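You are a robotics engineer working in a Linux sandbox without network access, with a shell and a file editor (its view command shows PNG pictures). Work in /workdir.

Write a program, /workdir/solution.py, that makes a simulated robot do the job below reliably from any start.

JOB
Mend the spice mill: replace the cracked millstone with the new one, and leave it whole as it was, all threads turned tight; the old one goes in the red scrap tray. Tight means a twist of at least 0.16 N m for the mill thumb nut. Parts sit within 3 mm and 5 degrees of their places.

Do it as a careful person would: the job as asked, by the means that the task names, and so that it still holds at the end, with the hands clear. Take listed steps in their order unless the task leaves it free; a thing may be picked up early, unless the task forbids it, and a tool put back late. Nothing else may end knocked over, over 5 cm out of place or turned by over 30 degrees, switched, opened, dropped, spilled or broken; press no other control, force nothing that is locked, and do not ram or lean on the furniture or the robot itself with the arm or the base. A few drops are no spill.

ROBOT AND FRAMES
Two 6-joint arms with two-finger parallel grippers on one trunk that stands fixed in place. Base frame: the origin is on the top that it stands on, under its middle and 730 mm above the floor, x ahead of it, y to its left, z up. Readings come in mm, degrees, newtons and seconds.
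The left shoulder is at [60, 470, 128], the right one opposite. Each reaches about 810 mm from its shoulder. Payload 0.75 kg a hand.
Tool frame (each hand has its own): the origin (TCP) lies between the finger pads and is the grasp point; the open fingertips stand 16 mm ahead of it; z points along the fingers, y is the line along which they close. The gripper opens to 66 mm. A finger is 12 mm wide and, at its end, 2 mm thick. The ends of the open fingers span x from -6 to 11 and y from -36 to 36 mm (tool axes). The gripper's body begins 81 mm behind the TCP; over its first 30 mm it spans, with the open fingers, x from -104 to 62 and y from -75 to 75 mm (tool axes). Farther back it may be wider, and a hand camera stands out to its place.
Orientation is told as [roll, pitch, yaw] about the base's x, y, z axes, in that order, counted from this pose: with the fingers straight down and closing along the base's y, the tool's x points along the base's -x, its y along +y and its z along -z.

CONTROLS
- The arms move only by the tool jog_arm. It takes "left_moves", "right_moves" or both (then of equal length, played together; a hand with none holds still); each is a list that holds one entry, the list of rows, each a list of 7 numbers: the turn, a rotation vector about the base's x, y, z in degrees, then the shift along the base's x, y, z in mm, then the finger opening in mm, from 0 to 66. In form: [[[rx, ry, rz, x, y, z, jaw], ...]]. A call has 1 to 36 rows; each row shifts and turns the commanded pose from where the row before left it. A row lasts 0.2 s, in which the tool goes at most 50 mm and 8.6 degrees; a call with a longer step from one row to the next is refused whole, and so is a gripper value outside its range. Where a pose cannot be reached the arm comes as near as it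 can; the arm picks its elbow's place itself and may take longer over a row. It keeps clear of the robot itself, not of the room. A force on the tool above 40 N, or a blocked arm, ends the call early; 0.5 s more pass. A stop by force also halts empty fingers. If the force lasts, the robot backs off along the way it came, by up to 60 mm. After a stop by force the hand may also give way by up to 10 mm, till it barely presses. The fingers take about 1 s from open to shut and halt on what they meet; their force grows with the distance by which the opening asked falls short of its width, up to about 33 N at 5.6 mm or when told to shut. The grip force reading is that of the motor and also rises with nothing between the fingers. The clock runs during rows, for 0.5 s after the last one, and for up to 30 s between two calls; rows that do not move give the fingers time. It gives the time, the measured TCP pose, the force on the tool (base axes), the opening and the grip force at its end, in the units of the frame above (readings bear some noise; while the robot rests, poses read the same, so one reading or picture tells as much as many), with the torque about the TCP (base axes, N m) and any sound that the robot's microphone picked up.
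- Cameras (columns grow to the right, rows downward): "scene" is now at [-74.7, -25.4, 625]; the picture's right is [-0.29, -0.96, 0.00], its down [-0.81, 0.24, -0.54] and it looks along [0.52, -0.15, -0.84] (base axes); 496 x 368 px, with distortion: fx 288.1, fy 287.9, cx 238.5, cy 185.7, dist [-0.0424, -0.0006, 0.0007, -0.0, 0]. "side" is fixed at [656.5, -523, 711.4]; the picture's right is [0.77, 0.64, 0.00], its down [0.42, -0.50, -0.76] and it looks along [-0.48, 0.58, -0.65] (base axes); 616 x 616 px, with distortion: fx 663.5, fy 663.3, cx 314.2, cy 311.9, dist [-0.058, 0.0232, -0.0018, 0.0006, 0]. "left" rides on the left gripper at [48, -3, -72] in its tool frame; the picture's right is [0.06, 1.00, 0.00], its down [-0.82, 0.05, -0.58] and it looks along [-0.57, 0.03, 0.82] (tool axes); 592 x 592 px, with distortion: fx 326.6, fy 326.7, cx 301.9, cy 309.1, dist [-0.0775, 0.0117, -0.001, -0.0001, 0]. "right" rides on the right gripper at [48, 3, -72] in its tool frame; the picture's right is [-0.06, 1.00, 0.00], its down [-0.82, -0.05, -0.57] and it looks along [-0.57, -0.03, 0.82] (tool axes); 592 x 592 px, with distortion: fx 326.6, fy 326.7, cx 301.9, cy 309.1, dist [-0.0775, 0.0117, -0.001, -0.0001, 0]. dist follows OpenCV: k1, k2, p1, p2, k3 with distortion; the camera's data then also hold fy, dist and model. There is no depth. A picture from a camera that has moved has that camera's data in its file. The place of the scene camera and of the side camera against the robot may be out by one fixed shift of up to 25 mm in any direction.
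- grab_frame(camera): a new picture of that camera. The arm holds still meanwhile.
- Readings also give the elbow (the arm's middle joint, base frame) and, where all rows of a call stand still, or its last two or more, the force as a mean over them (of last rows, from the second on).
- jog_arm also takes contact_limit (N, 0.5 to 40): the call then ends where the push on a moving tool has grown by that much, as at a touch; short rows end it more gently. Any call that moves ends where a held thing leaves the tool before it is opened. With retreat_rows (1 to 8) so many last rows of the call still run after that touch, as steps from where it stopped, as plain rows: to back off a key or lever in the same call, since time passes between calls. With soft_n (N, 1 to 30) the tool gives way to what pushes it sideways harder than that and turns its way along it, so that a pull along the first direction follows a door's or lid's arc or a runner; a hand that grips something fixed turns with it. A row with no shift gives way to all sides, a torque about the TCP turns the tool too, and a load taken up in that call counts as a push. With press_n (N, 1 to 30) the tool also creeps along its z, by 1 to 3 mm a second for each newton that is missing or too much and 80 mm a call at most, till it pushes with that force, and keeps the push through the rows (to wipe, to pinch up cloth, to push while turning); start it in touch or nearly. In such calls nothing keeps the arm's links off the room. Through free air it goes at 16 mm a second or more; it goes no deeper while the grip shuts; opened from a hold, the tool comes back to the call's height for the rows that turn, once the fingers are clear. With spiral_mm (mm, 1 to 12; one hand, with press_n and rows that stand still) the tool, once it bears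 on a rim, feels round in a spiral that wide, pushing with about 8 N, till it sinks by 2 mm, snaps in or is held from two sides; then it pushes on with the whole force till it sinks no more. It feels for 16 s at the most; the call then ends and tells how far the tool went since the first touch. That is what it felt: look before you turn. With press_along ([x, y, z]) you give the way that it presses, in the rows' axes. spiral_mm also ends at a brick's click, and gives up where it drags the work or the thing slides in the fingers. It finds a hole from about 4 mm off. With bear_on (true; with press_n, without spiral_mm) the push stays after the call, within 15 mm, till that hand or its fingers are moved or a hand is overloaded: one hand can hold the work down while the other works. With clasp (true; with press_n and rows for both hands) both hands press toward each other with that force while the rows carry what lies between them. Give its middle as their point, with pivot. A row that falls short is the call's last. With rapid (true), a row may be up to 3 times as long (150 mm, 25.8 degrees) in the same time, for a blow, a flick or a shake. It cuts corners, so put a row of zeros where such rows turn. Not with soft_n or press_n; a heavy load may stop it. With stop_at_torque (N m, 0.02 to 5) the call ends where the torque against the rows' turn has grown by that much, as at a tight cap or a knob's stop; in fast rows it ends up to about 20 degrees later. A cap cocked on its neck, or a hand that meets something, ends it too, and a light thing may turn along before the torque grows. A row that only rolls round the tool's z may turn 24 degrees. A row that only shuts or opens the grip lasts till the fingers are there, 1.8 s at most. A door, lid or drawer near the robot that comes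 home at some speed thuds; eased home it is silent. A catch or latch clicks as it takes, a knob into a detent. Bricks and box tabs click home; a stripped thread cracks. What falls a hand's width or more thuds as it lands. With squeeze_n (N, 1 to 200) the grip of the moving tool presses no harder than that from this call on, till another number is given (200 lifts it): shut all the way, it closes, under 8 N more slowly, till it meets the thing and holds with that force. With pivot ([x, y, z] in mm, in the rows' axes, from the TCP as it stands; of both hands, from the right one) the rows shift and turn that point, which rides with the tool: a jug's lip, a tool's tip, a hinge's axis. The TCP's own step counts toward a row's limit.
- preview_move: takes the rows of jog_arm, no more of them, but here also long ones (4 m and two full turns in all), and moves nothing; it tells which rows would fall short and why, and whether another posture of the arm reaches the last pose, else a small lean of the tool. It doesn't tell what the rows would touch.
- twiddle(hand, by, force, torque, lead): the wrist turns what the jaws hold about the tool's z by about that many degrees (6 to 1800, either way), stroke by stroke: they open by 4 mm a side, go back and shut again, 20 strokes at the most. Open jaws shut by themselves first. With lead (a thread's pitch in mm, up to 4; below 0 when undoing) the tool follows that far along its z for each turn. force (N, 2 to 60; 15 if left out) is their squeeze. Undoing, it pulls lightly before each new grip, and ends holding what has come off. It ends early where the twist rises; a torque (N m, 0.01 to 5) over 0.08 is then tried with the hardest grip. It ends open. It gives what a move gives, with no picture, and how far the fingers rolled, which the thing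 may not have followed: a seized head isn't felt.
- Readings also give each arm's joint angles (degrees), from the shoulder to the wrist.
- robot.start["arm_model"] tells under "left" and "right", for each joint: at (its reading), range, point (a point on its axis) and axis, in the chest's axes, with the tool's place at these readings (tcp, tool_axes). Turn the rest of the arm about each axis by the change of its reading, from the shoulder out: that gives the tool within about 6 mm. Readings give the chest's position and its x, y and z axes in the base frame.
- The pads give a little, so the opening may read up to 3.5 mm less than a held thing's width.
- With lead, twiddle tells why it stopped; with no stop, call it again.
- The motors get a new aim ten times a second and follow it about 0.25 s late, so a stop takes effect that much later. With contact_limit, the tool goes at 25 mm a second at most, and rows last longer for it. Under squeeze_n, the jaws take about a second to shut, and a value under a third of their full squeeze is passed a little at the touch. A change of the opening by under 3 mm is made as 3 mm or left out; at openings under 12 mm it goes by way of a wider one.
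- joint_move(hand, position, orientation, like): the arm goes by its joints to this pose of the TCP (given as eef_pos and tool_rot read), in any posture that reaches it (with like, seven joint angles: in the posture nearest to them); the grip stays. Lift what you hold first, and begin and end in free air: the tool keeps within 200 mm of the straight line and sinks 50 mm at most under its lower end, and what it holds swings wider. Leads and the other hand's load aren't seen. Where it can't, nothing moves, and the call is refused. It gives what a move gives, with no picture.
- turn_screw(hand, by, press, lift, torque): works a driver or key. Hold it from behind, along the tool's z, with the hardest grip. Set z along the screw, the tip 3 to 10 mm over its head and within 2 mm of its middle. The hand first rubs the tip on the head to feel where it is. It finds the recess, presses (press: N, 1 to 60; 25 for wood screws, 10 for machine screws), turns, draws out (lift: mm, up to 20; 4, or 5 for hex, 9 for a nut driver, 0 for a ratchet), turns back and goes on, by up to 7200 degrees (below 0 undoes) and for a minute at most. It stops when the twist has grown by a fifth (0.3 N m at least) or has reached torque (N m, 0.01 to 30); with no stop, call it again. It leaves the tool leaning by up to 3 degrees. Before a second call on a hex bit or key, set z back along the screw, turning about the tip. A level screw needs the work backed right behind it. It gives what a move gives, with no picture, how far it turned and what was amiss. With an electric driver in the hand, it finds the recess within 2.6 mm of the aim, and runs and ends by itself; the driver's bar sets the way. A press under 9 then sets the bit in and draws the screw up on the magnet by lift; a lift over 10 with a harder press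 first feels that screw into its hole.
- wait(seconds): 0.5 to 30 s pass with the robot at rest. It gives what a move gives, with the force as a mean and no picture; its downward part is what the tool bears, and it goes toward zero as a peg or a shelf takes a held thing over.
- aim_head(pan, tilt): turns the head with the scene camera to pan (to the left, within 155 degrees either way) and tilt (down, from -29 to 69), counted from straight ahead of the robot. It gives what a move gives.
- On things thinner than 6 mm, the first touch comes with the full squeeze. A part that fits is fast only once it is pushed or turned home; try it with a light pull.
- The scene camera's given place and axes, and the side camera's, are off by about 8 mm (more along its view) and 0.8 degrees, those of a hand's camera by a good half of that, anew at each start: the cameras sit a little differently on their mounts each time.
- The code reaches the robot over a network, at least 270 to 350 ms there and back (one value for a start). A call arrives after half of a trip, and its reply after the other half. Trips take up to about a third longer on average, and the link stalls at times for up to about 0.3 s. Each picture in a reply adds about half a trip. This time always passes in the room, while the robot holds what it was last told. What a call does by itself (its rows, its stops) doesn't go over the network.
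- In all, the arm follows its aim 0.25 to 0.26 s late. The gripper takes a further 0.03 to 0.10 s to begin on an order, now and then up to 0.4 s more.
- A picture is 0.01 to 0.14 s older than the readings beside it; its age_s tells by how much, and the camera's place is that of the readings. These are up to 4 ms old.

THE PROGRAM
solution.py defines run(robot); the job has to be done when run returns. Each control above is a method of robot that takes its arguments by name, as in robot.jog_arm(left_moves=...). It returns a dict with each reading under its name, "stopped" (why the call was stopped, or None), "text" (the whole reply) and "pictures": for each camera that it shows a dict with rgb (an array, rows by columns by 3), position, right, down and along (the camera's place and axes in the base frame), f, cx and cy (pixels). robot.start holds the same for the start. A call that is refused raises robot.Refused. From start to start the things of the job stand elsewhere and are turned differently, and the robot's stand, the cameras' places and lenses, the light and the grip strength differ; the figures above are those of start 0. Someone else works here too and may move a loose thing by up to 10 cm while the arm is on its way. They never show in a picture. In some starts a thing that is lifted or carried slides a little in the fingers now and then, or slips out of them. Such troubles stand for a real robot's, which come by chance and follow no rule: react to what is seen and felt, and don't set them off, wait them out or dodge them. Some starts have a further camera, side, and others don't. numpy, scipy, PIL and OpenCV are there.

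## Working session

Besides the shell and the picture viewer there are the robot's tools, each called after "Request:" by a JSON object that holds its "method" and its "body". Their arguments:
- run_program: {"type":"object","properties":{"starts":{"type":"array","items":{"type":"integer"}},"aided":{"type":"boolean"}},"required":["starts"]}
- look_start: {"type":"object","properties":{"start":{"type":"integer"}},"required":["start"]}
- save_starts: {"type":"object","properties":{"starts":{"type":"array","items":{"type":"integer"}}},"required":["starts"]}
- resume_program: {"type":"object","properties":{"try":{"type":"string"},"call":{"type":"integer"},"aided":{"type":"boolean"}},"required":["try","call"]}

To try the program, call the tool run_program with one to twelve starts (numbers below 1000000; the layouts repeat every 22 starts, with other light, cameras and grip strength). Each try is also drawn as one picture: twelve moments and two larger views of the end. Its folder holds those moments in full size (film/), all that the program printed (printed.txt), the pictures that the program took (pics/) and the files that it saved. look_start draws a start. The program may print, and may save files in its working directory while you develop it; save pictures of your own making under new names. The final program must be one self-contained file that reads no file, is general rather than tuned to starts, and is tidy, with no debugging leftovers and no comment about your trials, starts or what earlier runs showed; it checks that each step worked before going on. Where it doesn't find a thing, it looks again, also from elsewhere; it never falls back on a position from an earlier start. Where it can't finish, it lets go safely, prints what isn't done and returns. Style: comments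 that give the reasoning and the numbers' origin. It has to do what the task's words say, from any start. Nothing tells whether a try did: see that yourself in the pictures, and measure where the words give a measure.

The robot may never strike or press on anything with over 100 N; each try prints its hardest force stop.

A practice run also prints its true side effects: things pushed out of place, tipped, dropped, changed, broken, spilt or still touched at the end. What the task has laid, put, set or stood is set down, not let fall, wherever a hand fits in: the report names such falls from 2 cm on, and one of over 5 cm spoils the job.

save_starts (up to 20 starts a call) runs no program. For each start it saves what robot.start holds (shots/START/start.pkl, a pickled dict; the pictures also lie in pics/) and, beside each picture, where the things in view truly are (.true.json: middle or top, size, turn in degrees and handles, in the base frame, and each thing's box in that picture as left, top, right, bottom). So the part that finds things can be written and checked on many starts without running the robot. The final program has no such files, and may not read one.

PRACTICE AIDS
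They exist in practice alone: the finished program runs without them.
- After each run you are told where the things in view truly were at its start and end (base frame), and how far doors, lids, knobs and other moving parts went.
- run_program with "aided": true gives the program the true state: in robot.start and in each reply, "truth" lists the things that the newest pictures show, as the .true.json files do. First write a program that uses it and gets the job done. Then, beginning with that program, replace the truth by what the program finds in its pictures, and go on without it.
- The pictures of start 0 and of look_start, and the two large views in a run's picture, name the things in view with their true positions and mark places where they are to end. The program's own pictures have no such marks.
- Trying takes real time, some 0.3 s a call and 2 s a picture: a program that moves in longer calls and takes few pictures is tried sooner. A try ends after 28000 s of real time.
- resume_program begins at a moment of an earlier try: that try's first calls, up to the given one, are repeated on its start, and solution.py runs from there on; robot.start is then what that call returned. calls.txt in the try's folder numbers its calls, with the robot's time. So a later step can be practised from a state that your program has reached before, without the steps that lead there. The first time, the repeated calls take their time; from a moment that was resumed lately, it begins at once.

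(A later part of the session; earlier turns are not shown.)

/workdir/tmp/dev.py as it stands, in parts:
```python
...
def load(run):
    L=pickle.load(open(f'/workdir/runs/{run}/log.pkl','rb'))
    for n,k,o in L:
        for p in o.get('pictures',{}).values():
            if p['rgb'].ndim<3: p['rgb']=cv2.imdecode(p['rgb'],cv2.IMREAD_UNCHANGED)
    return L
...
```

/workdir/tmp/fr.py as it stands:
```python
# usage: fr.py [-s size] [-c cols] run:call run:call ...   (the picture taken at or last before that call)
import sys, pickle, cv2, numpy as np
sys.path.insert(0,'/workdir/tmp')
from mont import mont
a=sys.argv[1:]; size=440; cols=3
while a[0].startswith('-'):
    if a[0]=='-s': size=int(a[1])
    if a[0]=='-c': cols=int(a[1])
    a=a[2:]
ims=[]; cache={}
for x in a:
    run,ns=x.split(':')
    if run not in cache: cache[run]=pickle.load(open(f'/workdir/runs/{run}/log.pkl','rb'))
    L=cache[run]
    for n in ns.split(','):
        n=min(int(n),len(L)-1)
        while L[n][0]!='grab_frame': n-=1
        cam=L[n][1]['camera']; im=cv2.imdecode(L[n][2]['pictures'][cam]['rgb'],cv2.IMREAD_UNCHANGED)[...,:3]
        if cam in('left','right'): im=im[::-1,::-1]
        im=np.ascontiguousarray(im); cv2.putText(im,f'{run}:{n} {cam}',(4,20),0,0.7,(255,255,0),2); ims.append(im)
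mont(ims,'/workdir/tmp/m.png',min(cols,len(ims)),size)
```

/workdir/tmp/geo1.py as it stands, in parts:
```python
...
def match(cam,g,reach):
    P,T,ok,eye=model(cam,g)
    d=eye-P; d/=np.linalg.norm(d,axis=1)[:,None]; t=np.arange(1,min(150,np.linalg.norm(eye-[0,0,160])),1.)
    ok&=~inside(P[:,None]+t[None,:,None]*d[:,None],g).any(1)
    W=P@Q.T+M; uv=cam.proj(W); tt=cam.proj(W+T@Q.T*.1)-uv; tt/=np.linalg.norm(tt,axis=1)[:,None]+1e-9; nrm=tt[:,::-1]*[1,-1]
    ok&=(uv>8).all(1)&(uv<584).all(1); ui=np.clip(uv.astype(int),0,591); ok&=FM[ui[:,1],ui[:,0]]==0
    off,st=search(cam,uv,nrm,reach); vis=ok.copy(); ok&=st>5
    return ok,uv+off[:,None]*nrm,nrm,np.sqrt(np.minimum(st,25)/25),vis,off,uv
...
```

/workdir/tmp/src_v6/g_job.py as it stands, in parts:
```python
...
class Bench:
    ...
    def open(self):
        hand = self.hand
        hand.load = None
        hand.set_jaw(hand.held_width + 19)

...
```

```bash
cd /workdir; cat tmp/v.sh; grep -n -E "TROUBLE|SOUND|STOPPED" runs/027_start39/out.txt | head -8; grep -n -E "TROUBLE|SOUND|STOPPED" runs/027_start42/out.txt | head; grep -h WALL runs/027*/out.txt | grep -v last; cat tmp/k_all1.txt | cut -c1-330 | grep -E "FAIL|\{"
```

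```text
# usage: v.sh run from to [drop-regex] [width]
awk -v a=$2 -v b=$3 '{n=substr($1,2)+0} n>=a && n<=b' runs/$1/out.txt | grep -Ev "fingers \[|${4:-XXXX}" | sed -E 's/np\.float64\(([^)]*)\)/\1/g; s/([0-9]\.[0-9][0-9])[0-9]+/\1/g; s/^\[([0-9]+) [0-9]+s\]/\1/; s/\.0,/,/g; s/ +/ /g; s/\[ /[/g; s/ \]/]/g; s/(^|[ [-])0\.([0-9])/\1.\2/g; s/-0\.([] ])/0\1/g; s/([0-9])\.([] ])/\1\2/g; s/mill thumb nut/nut/; s/part (mill|drive|new|cracked) /part /; s/load (mill|drive|new|cracked) /load /' | cut -c1-${5:-150}
541:[686 1172s] SOUND ['heard: crash']
542:[686 1172s] TROUBLE the mill hopper has slipped
561:[755 1472s] TROUBLE the mill hopper is not to be found
579:[822 1776s] TROUBLE the mill hopper is not to be found
597:[889 2081s] TROUBLE the mill hopper is not to be found
615:[956 2414s] TROUBLE the mill hopper is not to be found
635:[1027 2729s] TROUBLE the mill hopper is not to be found
591:[761 1327s] TROUBLE the mill thumb nut is not in its place
603:[805 1454s] TROUBLE the mill thumb nut is not to be found
618:[851 1581s] TROUBLE the mill thumb nut is not to be found
634:[897 1709s] TROUBLE the mill thumb nut is not to be found
651:[943 1837s] TROUBLE the mill thumb nut is not to be found
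667:[989 1969s] TROUBLE the mill thumb nut is not to be found
684:[1036 2105s] TROUBLE the mill thumb nut is not to be found
701:[1083 2244s] TROUBLE the mill thumb nut is not to be found
[876 1500s] WALL 8269.32 in calls 8081.61 cpu 168.43
[876 1541s] WALL 8571.85 in calls 8379.55 cpu 178.97
[844 1468s] WALL 8066.37 in calls 7856.94 cpu 185.22
[832 1470s] WALL 8006.58 in calls 7833.94 cpu 149.38
[841 1452s] WALL 7916.49 in calls 7758.92 cpu 144.27
[1066 2909s] WALL 12337.96 in calls 11117.66 cpu 1187.7
[822 1430s] WALL 7907.32 in calls 7747.81 cpu 140.45
[846 1526s] WALL 8295.4 in calls 8134.67 cpu 143.7
[1091 2262s] WALL 10139.21 in calls 9661.84 cpu 456.02
[875 1498s] WALL 8252.26 in calls 8085.84 cpu 152.33
[911 1627s] WALL 8606.84 in calls 8376.1 cpu 202.1
[816 1352s] WALL 7552.07 in calls 7387.66 cpu 148.97
23 L3 ok 1458s {'new millstone/board': (-8, 423)} ['move lstone [ 183. -238.] @394'] ['new millstone has moved']
28 L8 ok 1917s {'SHORT joint': (0, 357)} ['slip l hood [243. -15.] 90 @232', 'slip  crank [231. 232.] 90 @830'] ['held thing left tool x2']
29 L9 ok 1668s {'fingers/drive sleeve': (-6, 308)} ['slip hopper [128. 107.] 54 @182', 'slip hopper [178. 142.] 90 @219', 'slip l hood [180. -15.] 0 @307'] ['held thing left tool x3']
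33 L13 ok 1853s {'fingers/mill hood': (-11, 673)} ['move l hood [ -60. -241.] @569', 'slip l hood [315.  20.] 0 @602', 'slip l hood [310.  58.] 180 @636'] ['mill hood has moved', 'held thing left tool x2']
34 L14 ok 1665s {'fingers/drive sleeve': (-6, 270)} ['slip hopper [ 253. -150.] 90 @186', 'slip l hood [159.   3.] 0 @269', 'slip lstone [ 106. -202.] 0 @423', 'move mb nut [ 81. 190.] @807'] ['held thing left tool x3', 'mill thumb nut has moved']
42 L2 ok 1770s {'mill hood/board': (-8, 552)} ['move l hood [  62. -168.] @518', 'slip l hood [ 99. -94.] 90 @559'] ['mill hood has moved', 'held thing left tool']
45 L5 ok 1730s {'fingers/new millstone': (-2, 357)} ['slip  crank [ -78. -263.] 90 @125', 'slip sleeve [  74. -122.] 91 @327', 'slip sleeve [ 81. -88.] 0 @363', 'move l hood [ 213. -401.] @631'] ['held thing left tool x3', 'mill hood has moved']
50 L10 FAIL 419s   ['fingers have met something x8', 'Giving up.', 'Not done: take off mill thumb nut; take off mill crank; take']
51 L11 ok 2218s {'SHORT body': (0, 928)} ['slip l hood [ 34. 137.] 90 @236', 'slip  crank [ 122. -103.] 90 @712', 'slip  crank [ 181. -344.] 90 @855'] ['held thing left tool x3', 'arm does not reach there x3']
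52 L12 ok 1645s {'fingers/drive sleeve': (-6, 216)} ['slip l hood [244. -43.] 0 @214', 'slip l hood [ 208. -178.] 0 @257', 'slip sleeve [217. 124.] 0 @355', 'move sleeve [310. 154.] @370'] ['held thing left tool x3', 'drive sleeve has moved']
53 L13 FAIL 1640s {'fingers/mill hood': (-9, 261), 'fingers/new millstone': (-4, 263), 'SHORT joint': (0, 436), 'cracked millstone/tray': (-3, 450), 'fingers/tray': (-2, 454), 'body/mill': (-1, 456)} ['slip l hood [ 260. -143.] 137 @228', 'slip lstone [530. 125.] 0 @616'] ['held thing left tool', 'cracked millstone does not lie 
55 L15 ok 3358s {'hand/table': (-2, 120), 'fingers/mill': (-7, 534), 'fingers/new millstone': (-3, 534)} ['slip sleeve [175.  91.] 91 @503', 'slip sleeve [-64. 324.] 0 @1314'] ['held thing left tool', 'drive sleeve cannot be stood up x3', 'held thing left tool']
59 L19 ok 1779s {'mill hood/board': (-6, 361)} ['slip hopper [233. 168.] 180 @175', 'slip l hood [ 208. -179.] 0 @333', 'slip lstone [140.  48.] 0 @465'] ['held thing left tool x3']
62 L2 ok 1694s {'fingers/mill': (-14, 363)} ['slip hopper [308. 202.] 54 @175', 'slip sleeve [258.  84.] 91 @333', 'move hopper [-21. 297.] @678'] ['held thing left tool x2', 'mill hopper has moved']
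63 L3 ok 1497s {'fingers/cracked millstone': (-3, 338)} ['slip lstone [174.  25.] 0 @336', 'move lstone [  59. -134.] @413'] ['held thing left tool', 'new millstone has moved']
66 L6 ok 1693s {'fingers/mill hood': (-13, 305)} ['slip l hood [335. -33.] 90 @226', 'slip l hood [304. -41.] 180 @275', 'slip l hood [ 307. -379.] 0 @320'] ['held thing left tool x3']
72 L12 ok 1624s {'SHORT joint': (0, 564)} ['slip l hood [ 159. -191.] 90 @538', 'move l hood [102. -83.] @619'] ['held thing left tool', 'mill hood has moved']
73 L13 FAIL 318s   ['fingers have met something x8', 'Giving up.', 'Not done: take off mill thumb nut; take off mill crank; take']
77 L17 FAIL 437s   ['fingers have met something x8', 'Giving up.', 'Not done: take off mill thumb nut; take off mill crank; take']
80 L0 ok 1740s {'fingers/board': (-6, 149)} ['slip  crank [ 147. -219.] 0 @122', 'slip l hood [ -83. -293.] 90 @566'] ['held thing left tool x2']
83 L3 ok 1664s {'fingers/new millstone': (-5, 477)} ['slip mb nut [271. 133.] 90 @83', 'slip lstone [198.  12.] 0 @476', 'move l hood [ 262. -235.] @563', 'slip  crank [241. 105.] 0 @727'] ['held thing left tool x2', 'mill hood has moved', 'held thing left tool']
85 L5 ok 1890s {'fingers/mill hood': (-11, 260), 'fingers/mill crank': (-3, 861)} ['slip l hood [  46. -149.] 180 @228', 'slip l hood [ 203. -205.] 90 @629', 'slip l hood [  34. -110.] 0 @714', 'move  crank [  40. -202.] @851'] ['held thing left tool x3', 'mill crank has moved']
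86 L6 ok 1562s {'fingers/drive sleeve': (-2, 473)} ['slip sleeve [ 14. 171.] 0 @471', 'slip l hood [284. 162.] 0 @568', 'move hopper [291. 119.] @649'] ['held thing left tool x2', 'mill hopper has moved']
87 L7 ok 1601s {'fingers/drive sleeve': (-6, 165)} ['slip hopper [193. -87.] 0 @163', 'slip lstone [165.  34.] 0 @377', 'slip lstone [  98. -177.] 0 @471', 'move lstone [  84. -115.] @481'] ['held thing left tool x3', 'new millstone has moved']
90 L10 ok 1767s {'mill hood/new millstone': (-11, 268), 'mill hood/board': (-8, 266)} ['slip l hood [191. 186.] 0 @238', 'slip hopper [269. 103.] 180 @641'] ['held thing left tool x2']
93 L13 FAIL 317s   ['fingers have met something x8', 'Giving up.', 'Not done: take off mill thumb nut; take off mill crank; take']
95 L15 ok 1950s {'hand/table': (-2, 120)} ['move l hood [192. 277.] @606', 'slip mb nut [257. -79.] 90 @821', 'slip mb nut [ 218. -114.] 0 @957'] ['mill hood has moved', 'held thing left tool x2']
```

```bash
cd /workdir; sh tmp/v.sh 027_start39 470 690 "XXXX" 170
```

```text
471 approach [-.8 .5 -.5 0 0 0]
472 part sleeve [102 120.2 -1.1] [.4 .3 -1.3 1.2 .2 0] .73 188 
481 close drive sleeve [-.6 -.3 .1 -.3 .4 -.1] 18.9 33.1
482 rise 3.0 [-.4 3.4 -2.8 1.1 .1 -.1] [-1 2 -2]
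483 rise 6.0 [-.4 2 -2.4 1.1 0 0] [0 0 -4]
484 rise 10.0 [-.5 1 -1.7 .7 0 -.2] [0 0 -4]
485 rise 15 [.4 .7 -.2 .4 0 -.3] [0 0 -3]
486 load sleeve [.1 -.7 .1 -.4 -.1 -.3] .68 185 [9.3 .4 54.4] [-9.8 -.5] 25
486 PUT ON drive sleeve
492 approach [0 .5 .3 .7 .2 -.1]
493 load sleeve [-.1 -.1 -.2 0 .2 .3] .78 185 [9.2 .3 54.5] [-9.8 -.4] 1
493 mill [.2 .5 0 -.3 -.1 -.1] .7 590 
494 lower 160.84 [-.1 -1.2 -2.8 .4 .1 .2] [2 -5 2] 14.84
495 lower 158.0 [-.5 -.6 -1.5 .5 .1 .1] [2 -6 0] 14.89
496 lower 156.5 [-.7 0 -.9 .4 .1 .1] [1 -6 0] 15.02
497 lower 155.0 [-.7 .5 -.4 .1 -.1 -.2] [2 -6 0] 14.97
498 lower 153.5 [-.6 -.1 -.7 -.1 -.1 -.3] [2 -6 1] 15.48
499 lower 152.0 [-.6 .3 .4 -.2 -.1 -.2] [2 -6 0] 14.74
500 lower 150.5 [-.7 .1 1.5 -.3 -.1 .1] [1 -5 1] 13.45
501 lower 149.0 [-.3 -.7 2.3 -.4 -.2 .1] [1 -5 1] 11.9
502 lower 142.0 [.1 -1.1 6.7 -1.3 -.6 .1] [0 -6 1] 6.35
503 again 142.0 [.2 1.4 3.4 -.7 -.5 .1] [2 -7 0] 7.67
504 again 142.0 [0 2.1 3.2 -.5 -.6 0] [1 -3 -1] 11.33
505 again 142.0 [0 2.1 3.3 -.5 -.6 0] [0 -2 -2] 11.62
506 again 142.0 [0 2.1 3.4 -.5 -.6 0] [0 -2 -1] 11.89
507 load sleeve [.9 -5.4 .3 -6.9 -1.1 .7] .83 185 [3.8 .1 55.2] [-2.8 -.1] 1
507 mill [-.1 .1 -.4 -.2 -.1 -.1] .73 584 
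507 held up at [-1.8 -2.6 146.1] [4.9 5.7] to seat [1 -3 146.1 -7.4 -1.6 .9] 
508 wiggle 1.5 [-.4 2.7 6 -.5 -.5 0] [0 2 -3] 2.18
509 wiggle 3 [-1 1.6 8.1 -.7 -.4 .1] [0 -3 -1] 4.22
510 rise 3.0 [-.2 1.7 -1.1 .4 .1 0] [-1 3 -2]
511 rise 6.0 [-.1 1.5 -3 .3 .1 0] [-1 2 -4]
512 rise 10.0 [-.1 1.2 .2 .2 0 -.1] [-1 3 -3]
513 rise 15.0 [.5 -.3 1.3 -.2 -.1 -.1] [0 3 -2]
514 rise 20.66 [.2 .5 -.9 -.1 -.1 0] [0 2 -3]
519 approach [.6 .3 0 .1 .1 -.1]
520 load sleeve [0 0 0 0 -.1 .4] .82 185 [3.7 .1 55.3] [-2.8 -.2] 1
520 mill [-.1 -.1 .6 -.1 0 0] .69 590 
521 lower 160.97 [-.6 1 0 -.1 0 .3] [2 -7 1] 15.25
522 lower 158.0 [-.6 .2 .6 -.2 -.1 .1] [1 -5 0] 14.68
523 lower 156.5 [-1 0 2 -.3 -.2 0] [1 -5 1] 13.0
524 lower 155.0 [-1.1 .5 -.5 -.1 -.1 -.1] [2 -6 1] 14.51
525 lower 153.5 [-1.1 0 .5 -.1 -.1 -.1] [1 -5 0] 13.79
526 lower 152.0 [.3 .3 1.5 -.2 -.5 0] [2 -5 1] 12.47
527 lower 150.5 [.2 -.6 .7 -.3 -.5 0] [1 -6 2] 12.5
528 lower 149.0 [.4 -1.2 1.5 -.7 -.4 -.1] [1 -7 3] 11.4
529 lower 142.0 [.4 -.6 5.7 -.9 -.4 -.1] [1 -6 2] 6.45
530 again 142.0 [.3 -.6 2.5 -.8 -.3 -.1] [1 -6 2] 6.79
531 lower 135.0 [-.1 -.1 -.1 -.7 -.3 -.1] [2 -7 2] 8.05
532 lower 128.0 [.1 -.4 .6 -1 -.4 0] [2 -9 6] 7.36
533 lower 121.0 [-.1 .3 1.1 -.4 -.1 .1] [1 -5 3] -1.01
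534 lower 114.0 [0 .2 .7 .1 .1 .1] [1 -4 4] -1.15
535 lower 107.0 [-.2 -.3 -.1 -.1 .1 0] [2 -6 3] -.7
536 lower 100.0 [.1 .1 .6 -.1 0 .1] [1 -6 3] -1.34
537 lower 97.0 [.4 -.3 .2 -.2 0 0] [1 -6 3] -1.24
538 lower 95.5 [-.2 0 -.1 -.2 0 0] [1 -6 2] -1.04
539 lower 94.0 [-.1 .4 -1.4 .1 0 0] [1 -4 1] .31
540 lower 92.5 [0 0 -1 .1 0 0] [2 -7 5] .61
541 lower 91.0 [.2 .1 -.5 .1 0 0] [2 -6 3] .6
542 lower 89.5 [-.3 0 -.7 .1 0 0] [0 -6 1] 1.05
543 lower 88.0 [-.2 0 -.1 .1 0 0] [2 -6 2] .79
544 lower 86.5 [.2 .2 0 0 0 .1] [1 -7 2] .73
545 lower 85.0 [-.1 0 0 0 0 .1] [0 -6 3] .73
546 lower 83.5 [.3 0 .6 0 0 0] [1 -5 7] .12
547 lower 82.0 [0 0 2.1 0 0 0] [0 -4 10] -1.68
548 load sleeve [-.7 1 .6 .7 .7 -.1] .72 184 [4.8 -.4 54.6] [-3.6 .3] 1
548 mill [.8 0 -.2 -.2 .3 0] .76 420 
548 held up at [-.2 .4 84.5] [-.4 -1] to seat [-.4 .1 84.5 .9 .5 -.1] 
550 opened [-.6 -.1 -.1 0 .1 .1] 
551 rise 3.0 [-.6 2.9 -3.4 .8 .1 0] [-1 2 0]
552 rise 6.0 [0 3.8 -4.5 1.1 .2 0] [-1 4 -1]
553 rise 10 [.4 1.8 -3.7 .6 .4 -.1] [-1 4 -1]
557 mill [-.1 .2 -.2 .4 0 0] .71 719 
557 part sleeve [161.9 -2.9 85.1] [-.6 2 .1 1.9 .6 1.3] .73 178 
557 SEATED? drive sleeve True [-.1 -.3 0] .1 2.16
559 USE right
561 mill [.2 -.4 1.3 .2 -.1 .1] .67 717 
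561 SEATED? mill hood False [-.1 -.1 0] .1 .32
564 part hood [342.3 -391.8 -3] [-1.2 -.7 -6 -.3 .4 .5] .89 345 
564 handy mill hood .49 0 10 0
564 easiest .02 0
564 PICK UP mill hood [15.7 -9.1 132.9 -.2 46.8 .2]
569 approach [-.1 .3 -.4 .2 -.3 .2]
570 part hood [341.9 -391.4 -1.7] [-.4 .4 1.3 0 -.1 -.8] .87 324 
576 close mill hood [.6 .1 -.4 -.3 -.1 -.1] 46.1 32.8
577 rise 3.0 [-2 -1.2 -2.4 -.1 .7 .1] [1 1 -4]
578 rise 6.0 [-1.8 -.3 -1.3 0 .5 0] [1 0 -4]
579 rise 10.0 [-1 -.8 -.6 0 .1 -.1] [1 -1 -4]
580 rise 15 [.3 .3 .1 0 -.1 -.1] [1 0 -4]
581 load hood [.7 .1 -.1 0 -.8 2.6] .84 293 [12.7 .3 71.8] [-9.3 -.2] 1
581 PUT ON mill hood
584 load hood [-.4 -.1 .1 .1 .3 -3.8] .72 293 [12.8 .6 71.6] [-9.2 -.5] 1
584 mill [-.1 .7 .1 .1 -.1 -.2] .75 333 
589 approach [-.7 -.2 -1.1 -.7 .3 .2]
590 load hood [.2 0 -.1 -.1 -.3 -5.7] .73 292 [12.8 .4 71.7] [-9.2 -.3] 1
590 mill [-.9 -1.4 -.5 .5 -.5 -.2] .79 68 
591 lower 160.94 [-.4 -.6 1.2 -.8 .1 -.1] [1 6 0] 16.93
592 lower 153.94 [1.6 .3 .4 -.2 -.1 -.1] [2 6 0] 17.17
593 lower 146.94 [1.2 .1 .5 0 -.1 -.1] [1 6 0] 16.78
594 lower 139.94 [1 -.4 .5 .2 -.2 -.1] [1 5 0] 16.51
595 lower 132.94 [-.5 .8 1.5 .4 .2 0] [1 5 -1] 15.25
596 lower 125.94 [-.4 .2 1.3 .3 .2 0] [0 4 0] 14.67
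597 lower 118.94 [-.6 -.2 0 .3 .2 0] [0 4 0] 15.31
598 lower 111.94 [-.5 -.4 .2 .4 .2 0] [0 4 0] 15.11
599 lower 104.94 [.5 .1 3.1 .5 0 0] [1 0 -2] 4.53
600 again 104.94 [.2 -.4 .7 .4 0 0] [1 1 0] 5.33
601 lower 97.94 [.2 -.1 2.6 .2 .1 0] [0 0 0] 3.03
602 again 97.94 [.2 -.7 .6 .1 .1 0] [1 0 0] 3.8
603 lower 90.94 [.4 .3 1.2 .2 .1 0] [0 0 0] 2.82
604 lower 83.94 [.2 -.5 .9 .2 .1 0] [-1 0 0] 2.58
605 lower 76.94 [.1 .4 -.6 .2 .1 0] [0 0 0] 3.63
606 lower 69.94 [.3 .7 .1 .2 .1 0] [0 1 1] 3.23
607 lower 62.94 [-.3 -.8 -.5 -.1 .2 0] [0 0 0] 3.78
608 lower 56.0 [-.3 -.4 -.1 -.1 .2 .1] [1 -1 0] 3.59
609 lower 54.5 [-.1 -.1 .5 -.1 .2 .1] [-1 0 0] 3.03
610 lower 53.0 [0 .5 -.1 0 .2 -.1] [0 0 0] 3.36
611 lower 51.5 [-.5 -.4 -2.1 0 .3 -.2] [0 2 -1] 5.39
612 lower 50.0 [-.6 -.6 -.7 -.1 .3 -.1] [0 1 0] 5.12
613 lower 48.5 [.2 0 .1 .1 .1 -.1] [0 1 1] 4.6
614 lower 47.0 [.3 .1 1.2 .1 .1 -.1] [0 0 -1] 3.43
615 lower 40.0 [.1 -.7 1 .2 .1 -.1] [0 0 0] 3.0
616 lower 37.8 [.3 .3 -.2 .2 .1 -.1] [0 1 1] 3.75
617 lower 36.3 [.1 .5 .9 .2 .1 -.1] [0 0 0] 2.76
618 lower 34.8 [.2 .5 -.4 .2 .1 -.1] [0 2 0] 3.6
619 lower 33.3 [0 .1 .9 .2 .1 .1] [0 1 0] 2.51
620 lower 31.8 [.1 .6 2.1 .2 .1 .2] [0 1 3] .87
621 lower 30.3 [-.2 .7 3.3 .3 0 .2] [0 -2 12] -1.38
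622 load hood [0 -.3 0 -.3 -.1 0] .74 294 [13.1 .2 71.7] [-9.5 -.2] 1
622 mill [-.1 1.6 -.6 -.7 .2 0] .73 295 
622 held up at [-1.4 -1.2 34.2] [-.2 -.1] to seat [.2 -1.9 34.2 .2 -.1 .2] 
624 opened [-.1 -1.6 0 -.3 .1 0] 
625 rise 3.0 [-.3 -.7 -3.4 -.2 0 0] [-1 0 0]
626 rise 6.0 [-.6 -2.4 -4.9 -.9 .2 0] [0 -1 -1]
627 rise 10 [-.4 -2.2 -5.9 -1 .2 0] [0 0 -2]
631 mill [1 .2 -.9 .1 0 0] .62 754 
631 part hood [164.5 -8.8 35.4] [.2 -1.6 1.6 .1 -.1 -.2] .86 320 
631 SEATED? mill hood True [-.8 -.9 0] .02 -.49
631 SEATED? mill hopper False [-.5 0 0] .04 -.43
634 part hopper [290.6 -286.9 .9] [-1.4 -2.3 -2.1 .5 -.4 1.5] .86 220 
634 handy mill hopper .67 0 5 0
634 easiest .02 0
634 PICK UP mill hopper [38.4 -2.5 132.7 .2 44.2 -.3]
639 approach [1.1 .2 .2 .2 -.2 0]
640 part hopper [290.5 -286.1 -1] [-.2 .8 -1.9 -.2 -.1 2.1] .96 217 
647 close mill hopper [0 .4 -.5 -.1 -.2 .2] 57.4 16.4
648 rise 3.0 [-1.6 -1.4 -1.3 -.3 .3 0] [2 2 -2]
649 rise 6.0 [-1.2 -.6 -1 0 .1 .1] [1 1 -3]
650 rise 10.0 [-.9 -.4 -.3 0 .1 .2] [0 0 -2]
651 rise 15 [.2 -.6 -.5 -.1 .1 -.4] [-1 1 -2]
652 load hopper [-.5 -.3 -.3 .1 0 .8] .74 216 [5.2 .1 36.6] [-5 -.2] 1
652 PUT ON mill hopper
658 approach [0 .2 .3 -.3 .1 0]
659 load hopper [0 .1 0 .1 -.2 -12.1] .7 216 [5 .1 36.6] [-4.9 0] 15
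659 mill [-.3 -.7 1.6 .2 0 -.1] .8 552 
659 part hood [164.6 -9 35] [0 -.5 1.2 -.1 -.1 -1.2] .88 254 
660 lower 161.02 [.5 -.3 -5.5 -.7 0 .1] [1 5 1] 15.33
661 lower 154.02 [.4 -.3 -3.5 -.3 -.1 -.2] [0 5 0] 16.06
662 lower 147.02 [.7 .2 -.9 .1 -.2 -.3] [1 5 1] 15.23
663 lower 140.02 [.2 -.2 .1 .2 -.2 -.2] [2 5 0] 14.69
664 lower 133.02 [-.8 .6 3.1 .5 0 .2] [1 4 1] 11.67
665 again 133.02 [-1 0 1 .4 .1 .3] [1 4 0] 12.24
666 lower 126.02 [-.1 0 .5 .3 -.1 -.1] [1 -1 0] 4.66
667 lower 119.02 [.1 .2 2.5 .3 -.1 -.1] [0 -1 1] 2.39
668 lower 112.02 [.1 -.3 1 .1 -.1 -.1] [0 0 2] 2.61
669 lower 106.0 [.2 -.2 .9 .2 -.1 -.1] [0 0 1] 2.17
670 lower 104.5 [.1 -.2 .1 .2 -.1 -.1] [0 0 1] 2.48
671 lower 103.0 [-.2 -.5 .3 .1 0 -.1] [0 0 1] 2.19
672 lower 101.5 [.1 -.5 -.5 0 -.1 .5] [0 0 1] 2.89
673 lower 100.0 [-.1 -1 -1.7 -.4 0 .2] [0 0 1] 4.35
674 lower 98.5 [0 -1 -.5 -.4 0 .2] [0 -1 0] 4.02
675 lower 97.0 [0 -.1 -.2 -.4 0 .1] [0 -1 0] 4.0
676 lower 95.5 [.1 .6 -.1 -.2 .1 .1] [0 -2 2] 3.99
677 lower 94.0 [-.2 1.2 -2.2 -.1 .3 -.1] [2 5 1] 13.73
678 lower 92.5 [-.1 -.4 -.8 .1 .2 -.1] [1 5 2] 13.45
679 lower 91.0 [-.1 .1 .7 .2 .2 -.1] [1 4 2] 12.37
680 lower 89.5 [0 .1 2.2 .4 .2 -.1] [1 5 3] 10.56
681 lower 88.0 [.1 .1 3.6 .8 .1 -.1] [0 1 8] .37
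682 again 88.0 [.1 .1 3.5 .8 .1 -.1] [0 -1 9] -1.42
683 again 88.0 [0 .3 3.2 .8 .1 -.1] [-1 -1 9] -2.96
684 again 88.0 [0 .3 3.2 .8 .1 -.1] [-1 -4 11] -4.66
685 load hopper [0 -.5 .3 -.5 -.1 -.2] .66 215 [5.5 -.1 36.2] [-5.3 .2] 15
685 mill [-.6 .1 -.4 .1 0 .4] .75 435 
685 held up at [-.9 -.8 91.7] [-.2 -.2] to seat [-.1 0 91.7 .3 0 -.2] 
686 SOUND ['heard: crash']
686 TROUBLE the mill hopper has slipped
687 load hopper [1.1 4.9 -6.4 9.9 -1.8 11.9] .3 158 [1.2 -.2 43.1] [4.8 -1.1] 15
690 rise 3.0 [.8 .4 .4 .1 0 -.1] [-1 0 -2]
```

```bash
cd /workdir; sh tmp/v.sh 027_start42 690 805 "XXXX" 170; ls runs/027_start42 | head -20
```

```text
691 approach [.5 .2 .7 .4 .2 -.2]
692 load crank [-.3 0 .3 .3 1.2 .5] .87 99 [1.9 .2 19] [-.9 -.9] 1
692 mill [-.3 -.2 .1 .4 -.2 .1] .75 605 
692 part sleeve [184.5 5.4 88.5] [.4 -.4 3.5 0 -.2 .6] .78 138 
693 lower 161.26 [-1.3 -.6 -5.4 .7 .3 .1] [2 -6 1] 15.07
694 lower 155.0 [-.5 -.4 -1.2 .2 0 .1] [2 -5 1] 13.5
695 lower 153.5 [-.8 .4 -1.7 .3 -.1 0] [2 -6 0] 14.66
696 lower 152.0 [.1 -.4 -1.1 -.1 -.3 0] [2 -6 0] 14.93
697 lower 150.5 [.1 -.7 .5 -.2 -.4 0] [1 -7 0] 13.88
698 lower 149.0 [-.4 .3 -.7 -.1 -.3 0] [1 -4 -1] 14.83
699 lower 147.5 [-.3 .3 1 -.1 -.3 0] [2 -4 0] 13.49
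700 lower 146.0 [-.1 .2 1.7 -.1 -.4 0] [1 -5 1] 12.3
701 lower 144.3 [-.2 0 1 -.2 -.4 -.1] [1 -4 1] 12.16
702 lower 142.8 [0 0 1.2 -.4 -.4 -.1] [2 -5 1] 11.47
703 lower 141.3 [-.1 -.3 1.4 -.4 -.4 -.1] [2 -5 1] 10.68
704 lower 139.8 [-.1 .3 1.1 -.4 -.4 -.1] [1 -4 1] 10.29
705 lower 138.3 [-.2 0 1.5 -.5 -.5 -.1] [2 -4 4] 9.36
706 lower 136.8 [-.1 -.3 2.9 -.7 -.5 0] [0 1 7] -.34
707 again 136.8 [-.1 -.3 2.9 -.7 -.5 0] [0 -3 10] -1.91
708 load crank [-.2 0 0 -.2 .2 -.2] .8 98 [2 .3 18.9] [-1.1 -1] 1
708 mill [-.7 .2 .4 .2 -.1 0] .8 507 
708 held up at [.7 .6 139.6] [-.1 .9] to seat [0 .1 139.6 -.9 -.3 -.2] 
710 opened [-.3 1.9 -.6 .6 .1 0] 
711 rise 3.0 [-.2 1.8 -3.2 .5 .1 0] [-2 4 -2]
712 rise 6.0 [-.2 1.5 -1.6 .5 .1 .1] [0 4 -1]
713 rise 10 [.1 .5 -2.5 .5 .1 .1] [-1 3 -1]
717 mill [.2 .3 .5 -.7 -.2 -.3] .66 743 
717 part crank [184.1 6.7 140.2] [.4 .4 -.1 -4.6 .4 .5] .82 165 
717 SEATED? mill crank True [.4 .3 0] 4.89 1.75
720 part nut [-62.5 157.8 -.7] [.4 -1.7 -3.7 -7.3 -.6 .8] .89 72 
720 handy nut 7.36 0 0 0
720 easiest .45 0
720 PICK UP nut [-113.7 5.9 126.6 5.3 41.3 -6]
725 approach [.1 .1 .3 -.2 -.1 .2]
726 part nut [-63.5 159.4 .9] [-1 1.6 1.6 4.8 .8 -.5] .88 72 
731 close nut [.1 -.2 -.7 .1 .3 .3] 28.5 33.2
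732 rise 3.0 [.2 .8 -1.1 0 0 -.1] [-2 -3 -3]
733 rise 6.0 [1.1 2 -2 .5 -.2 .1] [0 0 -4]
734 rise 10.0 [.4 1.1 -.3 .4 -.1 .1] [0 0 -3]
735 rise 15 [.5 1 -.5 .3 -.1 0] [0 0 -3]
736 load nut [-.2 -.4 -1.3 .4 .8 .3] .75 71 [.6 0 21.1] [-.1 .6] 1
736 PUT ON nut
743 approach [-.1 -.2 .4 .4 .2 0]
744 load nut [-.1 -1.4 1.3 -2.5 .4 -.1] .96 72 [1.9 0 19.8] [-2.7 .3] 1
744 mill [-.2 -.2 -.5 .4 0 0] .83 607 
745 lower 167.0 [-1.7 .8 -.5 0 .4 0] [-2 5 -3] 5.72
746 lower 165.5 [-.8 0 -.3 .5 .4 0] [-2 6 -3] 5.81
747 lower 164.0 [-.1 -1.7 -1 .2 0 -.2] [2 -6 0] 11.08
748 lower 162.5 [.8 -1.3 -1.9 .1 -.2 -.1] [2 -8 3] 12.52
749 lower 161.0 [.8 -1.3 -.5 -.3 -.3 0] [2 -10 3] 11.97
750 lower 159.5 [.7 -1.3 1.1 -.6 -.4 -.1] [3 -12 4] 10.58
751 lower 158.0 [.7 -1.4 2.7 -.7 -.5 -.1] [4 -12 5] 8.5
752 again 158.0 [.7 -1.4 2.5 -.8 -.5 -.1] [3 -14 6] 7.26
753 again 158.0 [.3 .2 3.1 -.8 -.5 0] [5 -14 6] 5.59
754 again 158.0 [0 1.6 3.4 -.5 -.4 .1] [2 -5 -3] 8.4
755 again 158.0 [0 1.5 3.5 -.5 -.4 .1] [3 -5 -4] 8.42
756 load nut [-.4 1.3 .5 -6.2 2.9 -.2] .9 71 [.7 .5 19.3] [-9 -2.3] 2
756 mill [0 3.3 1 -1.4 0 1.4] .7 587 
756 held up at [0 2 161.8] [3.4 6] to seat [-.2 1.9 161.8 -6.5 2.6 .1] 
758 started -.0 [0 1 -1] 162.75 
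761 mill [.2 -.1 -1.1 0 .2 .9] .69 656 
761 part nut [179.4 6 161.4] [-2.7 -.9 1.9 -.4 -1.1 -.8] .33 72 
761 TROUBLE the nut is not in its place
763 rise 3.0 [0 -.1 -2.8 0 0 0] [-1 2 -2]
764 rise 6.0 [.2 .3 -1.6 0 0 -.1] [-1 3 -2]
765 rise 10.0 [.1 .4 -1.3 -.1 0 0] [-1 3 -2]
766 rise 15.0 [0 .6 .9 -.1 -.1 .1] [-2 4 -2]
767 rise 20 [.1 -.4 -3.6 .3 .1 0] [-2 5 -3]
769 mill [-.1 -1 -.8 .4 -.1 .4] .69 772 
769 part nut [183.5 12.5 153.8] [1.9 6.3 1 -1.9 -1.9 0] .58 72 
769 part nut [178.1 9 160.4] [-3.5 2.9 -2.6 6.3 5.2 -.2] .44 73 
774 strays []
803 USE right
805 mill [-.1 1.6 -.4 -.6 -.1 .7] .78 841 
805 TROUBLE the nut is not to be found
calls.txt
film
film.png
log.pkl
out.txt
pics
printed.txt
solution.py
```

```bash
cd /workdir/tmp; cat > t6.py <<'E'
from dev import *
L=load(sys.argv[1]); side=sys.argv[4]
for i in range(int(sys.argv[2]),int(sys.argv[3])+1):
    n,k,o=L[i]
    if n=='jog_arm':
        rows=np.array(k[side+'_moves'][0]); print(i,len(rows),rows[:,:6].sum(0),rows[-1,6],{a:b for a,b in k.items() if 'moves' not in a},'|',o[side+'_eef_pos'],o[side+'_tool_rot'],o[side+'_width'],o[side+'_grip_force'],o[side+'_wrist_force'],o[side+'_wrist_torque'],round(o['clock'],1))
    else: print(i,n)
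E
python3 t6.py 027_start39 678 692 right; python3 - <<'E'
from dev import *
L=load('027_start39'); print(L[686][2]['text'])
E
cd ..; python3 tmp/fr.py -s 590 -c 3 027_start39:659,685,687
```

```text
678 1 [ 0.08 -0.03  0.04  0.01 -0.04 -0.39] 0.0 {} | [164.1, -2.7, 130.8] [0.4, -5.6, 77.3] 57.4 16.2 [1.1, 5.2, 1.5] [-0.03, -0.02, -0.01] 1156.0
679 1 [ 0.05 -0.02  0.04  0.01 -0.01 -1.08] 0.0 {} | [164.0, -2.7, 130.8] [0.4, -5.7, 77.3] 57.4 15.7 [0.7, 3.9, 2.0] [-0.11, 0.06, 0.01] 1157.0
680 1 [ 0.08 -0.03  0.04  0.01 -0.02 -1.81] 0.0 {} | [164.0, -2.7, 130.8] [0.4, -5.9, 77.3] 57.4 15.8 [0.6, 5.0, 3.4] [-0.06, -0.01, 0.01] 1158.0
681 1 [ -1.04   0.23   0.04   0.08   0.27 -10.19] 0.0 {} | [164.0, -2.8, 130.8] [0.4, -6.3, 77.3] 57.4 16.1 [0.5, 0.7, 8.5] [-0.2, -0.15, -0.02] 1159.1
682 1 [-0.21  0.04  0.04  0.02  0.04 -1.89] 0.0 {} | [164.0, -2.8, 130.7] [0.4, -6.3, 77.3] 57.4 15.8 [0.3, -1.0, 8.6] [-0.17, -0.12, -0.04] 1160.1
683 1 [-0.21  0.04  0.04  0.01  0.03 -1.84] 0.0 {} | [163.9, -2.6, 130.4] [0.4, -6.3, 77.3] 57.4 16.7 [-0.8, -1.1, 8.9] [-0.19, -0.15, -0.07] 1161.1
684 1 [-0.2   0.02  0.04  0.05 -0.06 -1.7 ] 0.0 {} | [163.9, -2.6, 130.4] [0.4, -6.3, 77.3] 57.4 15.7 [-1.3, -3.6, 10.8] [0.08, -0.01, 0.01] 1162.2
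685 grab_frame
686 1 [ 0.    0.    0.   -0.01 -0.03  5.09] 0.0 {} | [164.2, -0.7, 143.2] [-0.5, -7.1, 79.4] 19.1 16.6 [-1.1, 2.8, -1.9] [-0.07, 0.12, -0.01] 1171.6
687 grab_frame
688 1 [ 0.    0.    0.01 -0.05 -0.15 21.86] 0.0 {} | [164.4, -0.8, 160.6] [-0.5, -6.8, 79.6] 19.3 16.1 [-0.6, 1.8, -3.2] [0.07, 0.03, 0.02] 1179.3
689 1 [0. 0. 0. 0. 0. 0.] 66.0 {} | [168.8, -1.5, 164.6] [-0.8, -7.1, 79.2] 66.1 0.1 [-0.2, 0.9, -1.6] [0.07, -0.04, 0.06] 1180.9
690 1 [0.   0.   0.01 0.   0.04 3.  ] 66.0 {} | [169.6, -1.1, 168.0] [-0.8, -7.2, 79.1] 66.1 0.0 [-0.9, -0.2, -2.3] [0.06, -0.07, -0.02] 1181.9
691 1 [-0.05  0.01  0.26 -2.05  0.19  2.81] 66.0 {} | [169.6, -1.2, 169.8] [-0.8, -7.2, 79.1] 66.1 0.1 [0.6, 0.6, -1.6] [0.01, -0.03, 0.02] 1183.0
692 2 [-0.05  0.01  0.07 -0.41 -0.13  4.41] 66.0 {} | [169.6, -1.3, 173.7] [-0.8, -7.2, 79.3] 66.1 0.0 [0.8, 0.3, -2.3] [0.09, -0.05, -0.03] 1184.2
clock: 1171.6
left_eef_pos: [390.6, 476.0, 322.5]
left_tool_rot: [2.0, 1.2, 0.4]
left_wrist_force: [0.0, -0.4, -0.1]
left_wrist_torque: [0.01, -0.03, 0.01]
left_width: 38.0
left_grip_force: 0.1
left_joint angles: [0.2, -1.9, 0.0, 74.0, -2.1, 109.2, -0.1]
left_elbow: [110.0, 470.1, 430.0]
right_eef_pos: [164.2, -0.7, 143.2]
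right_tool_rot: [-0.5, -7.1, 79.4]
right_wrist_force: [-1.1, 2.8, -1.9]
right_wrist_torque: [-0.07, 0.12, -0.01]
right_width: 19.1
right_grip_force: 16.6
right_joint angles: [77.6, 20.3, 0.0, 78.7, -0.2, 73.9, -1.8]
right_elbow: [94.0, -313.9, 388.9]
right joints allow a turn about the tool's z of: [170.0, -170.0]
chest position: [0.0, -0.1, 128.2]
chest axes: [[1.0, 0.0, 0.0], [0.0, 1.0, 0.0], [0.0, 0.0, 1.0]]
head pan, tilt: [-0.1, 68.0]
heard: crash
```

View /workdir/tmp/m.png

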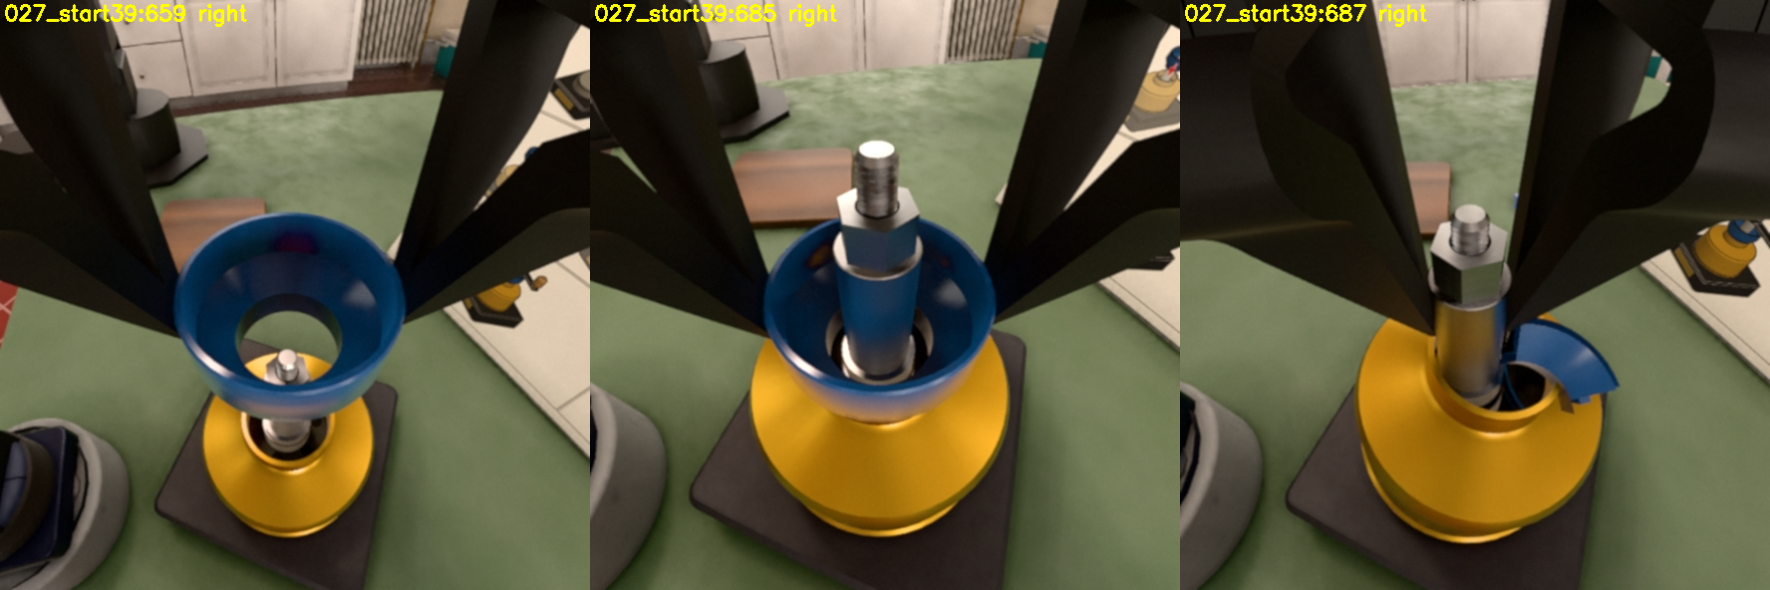

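```bash
cd /workdir/tmp; cat > t7.py <<'E'
import glob,re,pickle,numpy as np
np.set_printoptions(suppress=True,precision=1,linewidth=200)
for d in sorted(glob.glob('/workdir/runs/0[12]*/out.txt')):
    T=open(d).read().split('\n'); 
    idx=[i for i,l in enumerate(T) if 'PUT ON mill hopper' in l]
    cl=[l.split(']')[-1] for l in T if 'close mill hopper' in l]
    for i in idx:
        seg=[]
        for l in T[i+1:]:
            if 'opened' in l or 'TROUBLE' in l: seg.append(l); break
            seg.append(l)
        low=[l for l in seg if ' lower' in l or ' again' in l]
        if not low: continue
        t=lambda l:int(re.match(r'\[\d+ (\d+)s',l).group(1))
        print(d.split('/')[-2],cl[-1:],'n again',sum('again' in l for l in low[-5:]),low[-1].split('s]')[1][:75],'dt',t(seg[-1])-t(low[-1]), 'wiggles',sum('wiggle' in l for l in seg))
E
python3 t7.py; grep -l "crash" ../runs/*/out.txt ../runs/*/calls.txt ../runs/*/printed.txt 2>/dev/null; grep -h SOUND ../runs/*/out.txt | sed 's/.*SOUND//' | sort | uniq -c
```

```text
018_start0 [' 56.8 12.3'] n again 0   lower 88.0 [-0.2  1.2  2.6  0.3  0.3  0. ] [ 0 -1 11] 0.79 dt 4 wiggles 0
018_start10 [' 56.5 12.9'] n again 0   lower 89.5 [ 0.4  0.2  2.3 -3.6  1.4  0. ] [-2 -3 11] 1.33 dt 4 wiggles 0
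018_start4 [' 56.4 13.0'] n again 2   again 95.43 [ 0.2 -0.1  2.8 -0.6 -0.5  0. ] [-1  5 14] 0.21 dt 20 wiggles 6
018_start4 [' 56.4 13.0'] n again 1   lower 87.8 [ 0.7 -0.2  3.  -1.1 -0.7  0.1] [ 1 -1 10] 4.79 dt 3 wiggles 3
018_start9 [' 57.3 16.2'] n again 0   lower 88.0 [ 0.2  0.6  2.9  0.2  0.1 -0.2] [-1 -2 12] -0.46 dt 3 wiggles 0
019_start6 [' 57.4 12.7'] n again 0   lower 89.5 [ 0.1  0.7  1.9 -0.   0.1  0. ] [0 0 9] 1.71 dt 4 wiggles 0
019_start8 [' 56.8 12.2'] n again 1   again 89.5 [-0.  -0.2  2.5  0.1  0.2 -0. ] [-2 -1  9] 0.09 dt 4 wiggles 0
021_start0 [' 56.4 12.6'] n again 0   lower 89.5 [-0.   0.   2.5  0.1 -0.  -0. ] [ 0 -1 13] 0.07 dt 3 wiggles 0
021_start1 [' 56.6 12.4'] n again 0   lower 88.0 [ 0.  -0.1  3.7 -0.1 -0.3  0.1] [ 0  4 10] 0.7 dt 4 wiggles 0
021_start11 [' 57.4 12.2'] n again 0   lower 89.5 [ 0.1  0.2  2.5  0.2  0.2 -0.1] [ 0 -1  9] 0.62 dt 3 wiggles 0
021_start12 [' 57.1 16.1'] n again 0   lower 89.5 [ 0.5  0.8  2.   0.2  0.2 -0. ] [2 4 9] 1.64 dt 8 wiggles 0
021_start14 [' 57.1 16.3'] n again 4   again 88.0 [ 0.2 -0.4  3.6  0.9 -0.6 -0.1] [ 0  3 -2] 11.15 dt 4 wiggles 0
021_start2 [' 57.0 13.0'] n again 0   lower 89.5 [ 0.2  0.3  2.7  0.6  0.1 -0. ] [ 0 -2 10] 0.57 dt 9 wiggles 0
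021_start3 [' 56.4 16.1'] n again 0   lower 88.0 [-0.1 -0.3  3.4 -0.5  0.2 -0.2] [ 0  1 11] -31.35 dt 9 wiggles 0
021_start7 [' 57.1 12.5'] n again 0   lower 89.5 [ 0.   0.2  2.6  0.1  0.2 -0.1] [-1 -3 12] -0.08 dt 3 wiggles 0
021_start9 [' 56.9 12.2'] n again 2   again 88.0 [ 0.2 -0.7  2.5 -0.4 -0.2  0.2] [ 0  0 10] -7.07 dt 0 wiggles 0
025_start13 [' 57.5 13.0'] n again 0   lower 88.0 [ 0.   0.   3.8  0.3 -0.1  0.1] [ 1  2 12] -7.06 dt 4 wiggles 0
025_start15 [' 56.5 15.9'] n again 2   again 88.0 [0.5 0.9 2.9 0.2 0.1 0.1] [ 0  3 11] -5.86 dt 5 wiggles 0
025_start16 [' 57.0 16.3'] n again 0   lower 91.0 [ 0.1  0.1  1.3  0.4  0.2 -0. ] [ 0  0 10] 3.76 dt 4 wiggles 0
025_start17 [' 56.5 13.6'] n again 1   again 89.5 [ 0.  -0.1  2.3 -0.2  0.2 -0.1] [-1 -1 12] 1.02 dt 14 wiggles 0
025_start18 [' 56.7 13.0'] n again 0   lower 91.0 [ 0.   0.1  1.3  0.2 -0.  -0.1] [-1 -2 11] 0.47 dt 4 wiggles 0
025_start3 [' 56.4 15.2'] n again 0   lower 88.0 [ 0.4 -1.   3.2 -0.   0.  -0.1] [ 0  0 12] 0.68 dt 15 wiggles 0
025_start8 [' 56.6 12.7'] n again 0   lower 88.0 [ 0.4 -0.1  3.4 -0.2 -0.2  0. ] [-1  4 12] -1.37 dt 12 wiggles 0
027_start34 [' 57.3 12.4'] n again 1   again 91.0 [ 0.   0.   2.8  0.4 -0.1 -0. ] [ 1  1 10] -2.0 dt 11 wiggles 0
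027_start35 [' 57.0 13.0'] n again 0   lower 91.0 [0.1 0.  0.7 0.3 0.  0.3] [-1  1  9] 0.1 dt 5 wiggles 0
027_start36 [' 56.8 12.9'] n again 4   again 87.89 [ 0.1  0.9  2.9  0.9 -0.3  0.2] [1 2 8] 8.14 dt 13 wiggles 0
027_start37 [' 57.1 16.0'] n again 0   lower 89.5 [ 0.1 -0.2  2.8 -0.2 -0.1  0.1] [ 0  3 12] 0.83 dt 12 wiggles 0
027_start38 [' 57.0 12.1'] n again 0   lower 88.0 [ 0.3  0.5  3.6  0.2 -0.4  0. ] [ 0 -2 13] -2.84 dt 5 wiggles 0
027_start39 [' 57.4 16.4'] n again 3   again 88.0 [-0.   0.3  3.2  0.8  0.1 -0.1] [-1 -4 11] -4.66 dt 10 wiggles 0
027_start40 [' 57.4 12.5'] n again 1   again 89.5 [ 0.1  1.   2.3  0.4  0.2 -0.4] [ 1 -2 13] -1.02 dt 5 wiggles 0
027_start41 [' 56.8 12.6'] n again 0   lower 91.0 [ 0.   0.1  1.2 -0.1 -0.1 -0. ] [ 0  1 12] 1.77 dt 5 wiggles 0
027_start42 [' 57.6 11.9'] n again 0   lower 89.5 [-0.   0.7  1.8  0.2  0.2  0.3] [ 0  0 11] 1.94 dt 12 wiggles 0
027_start43 [' 56.6 12.5'] n again 0   lower 89.5 [ 0.1  0.8  2.   0.1  0.  -0.1] [0 0 9] 5.41 dt 10 wiggles 0
027_start44 [' 56.7 15.7'] n again 0   lower 88.0 [ 0.1  0.3  3.5  0.4  0.1 -0.1] [ 0 -3 14] -2.18 dt 11 wiggles 0
027_start45 [' 56.2 12.5'] n again 1   again 88.0 [ 0.  -0.4  3.6 -0.4  0.  -0.1] [-2  4 12] -2.3 dt 11 wiggles 0
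../runs/027_start39/out.txt
      1  ['heard: crash']
      5  ['heard: thud']
```

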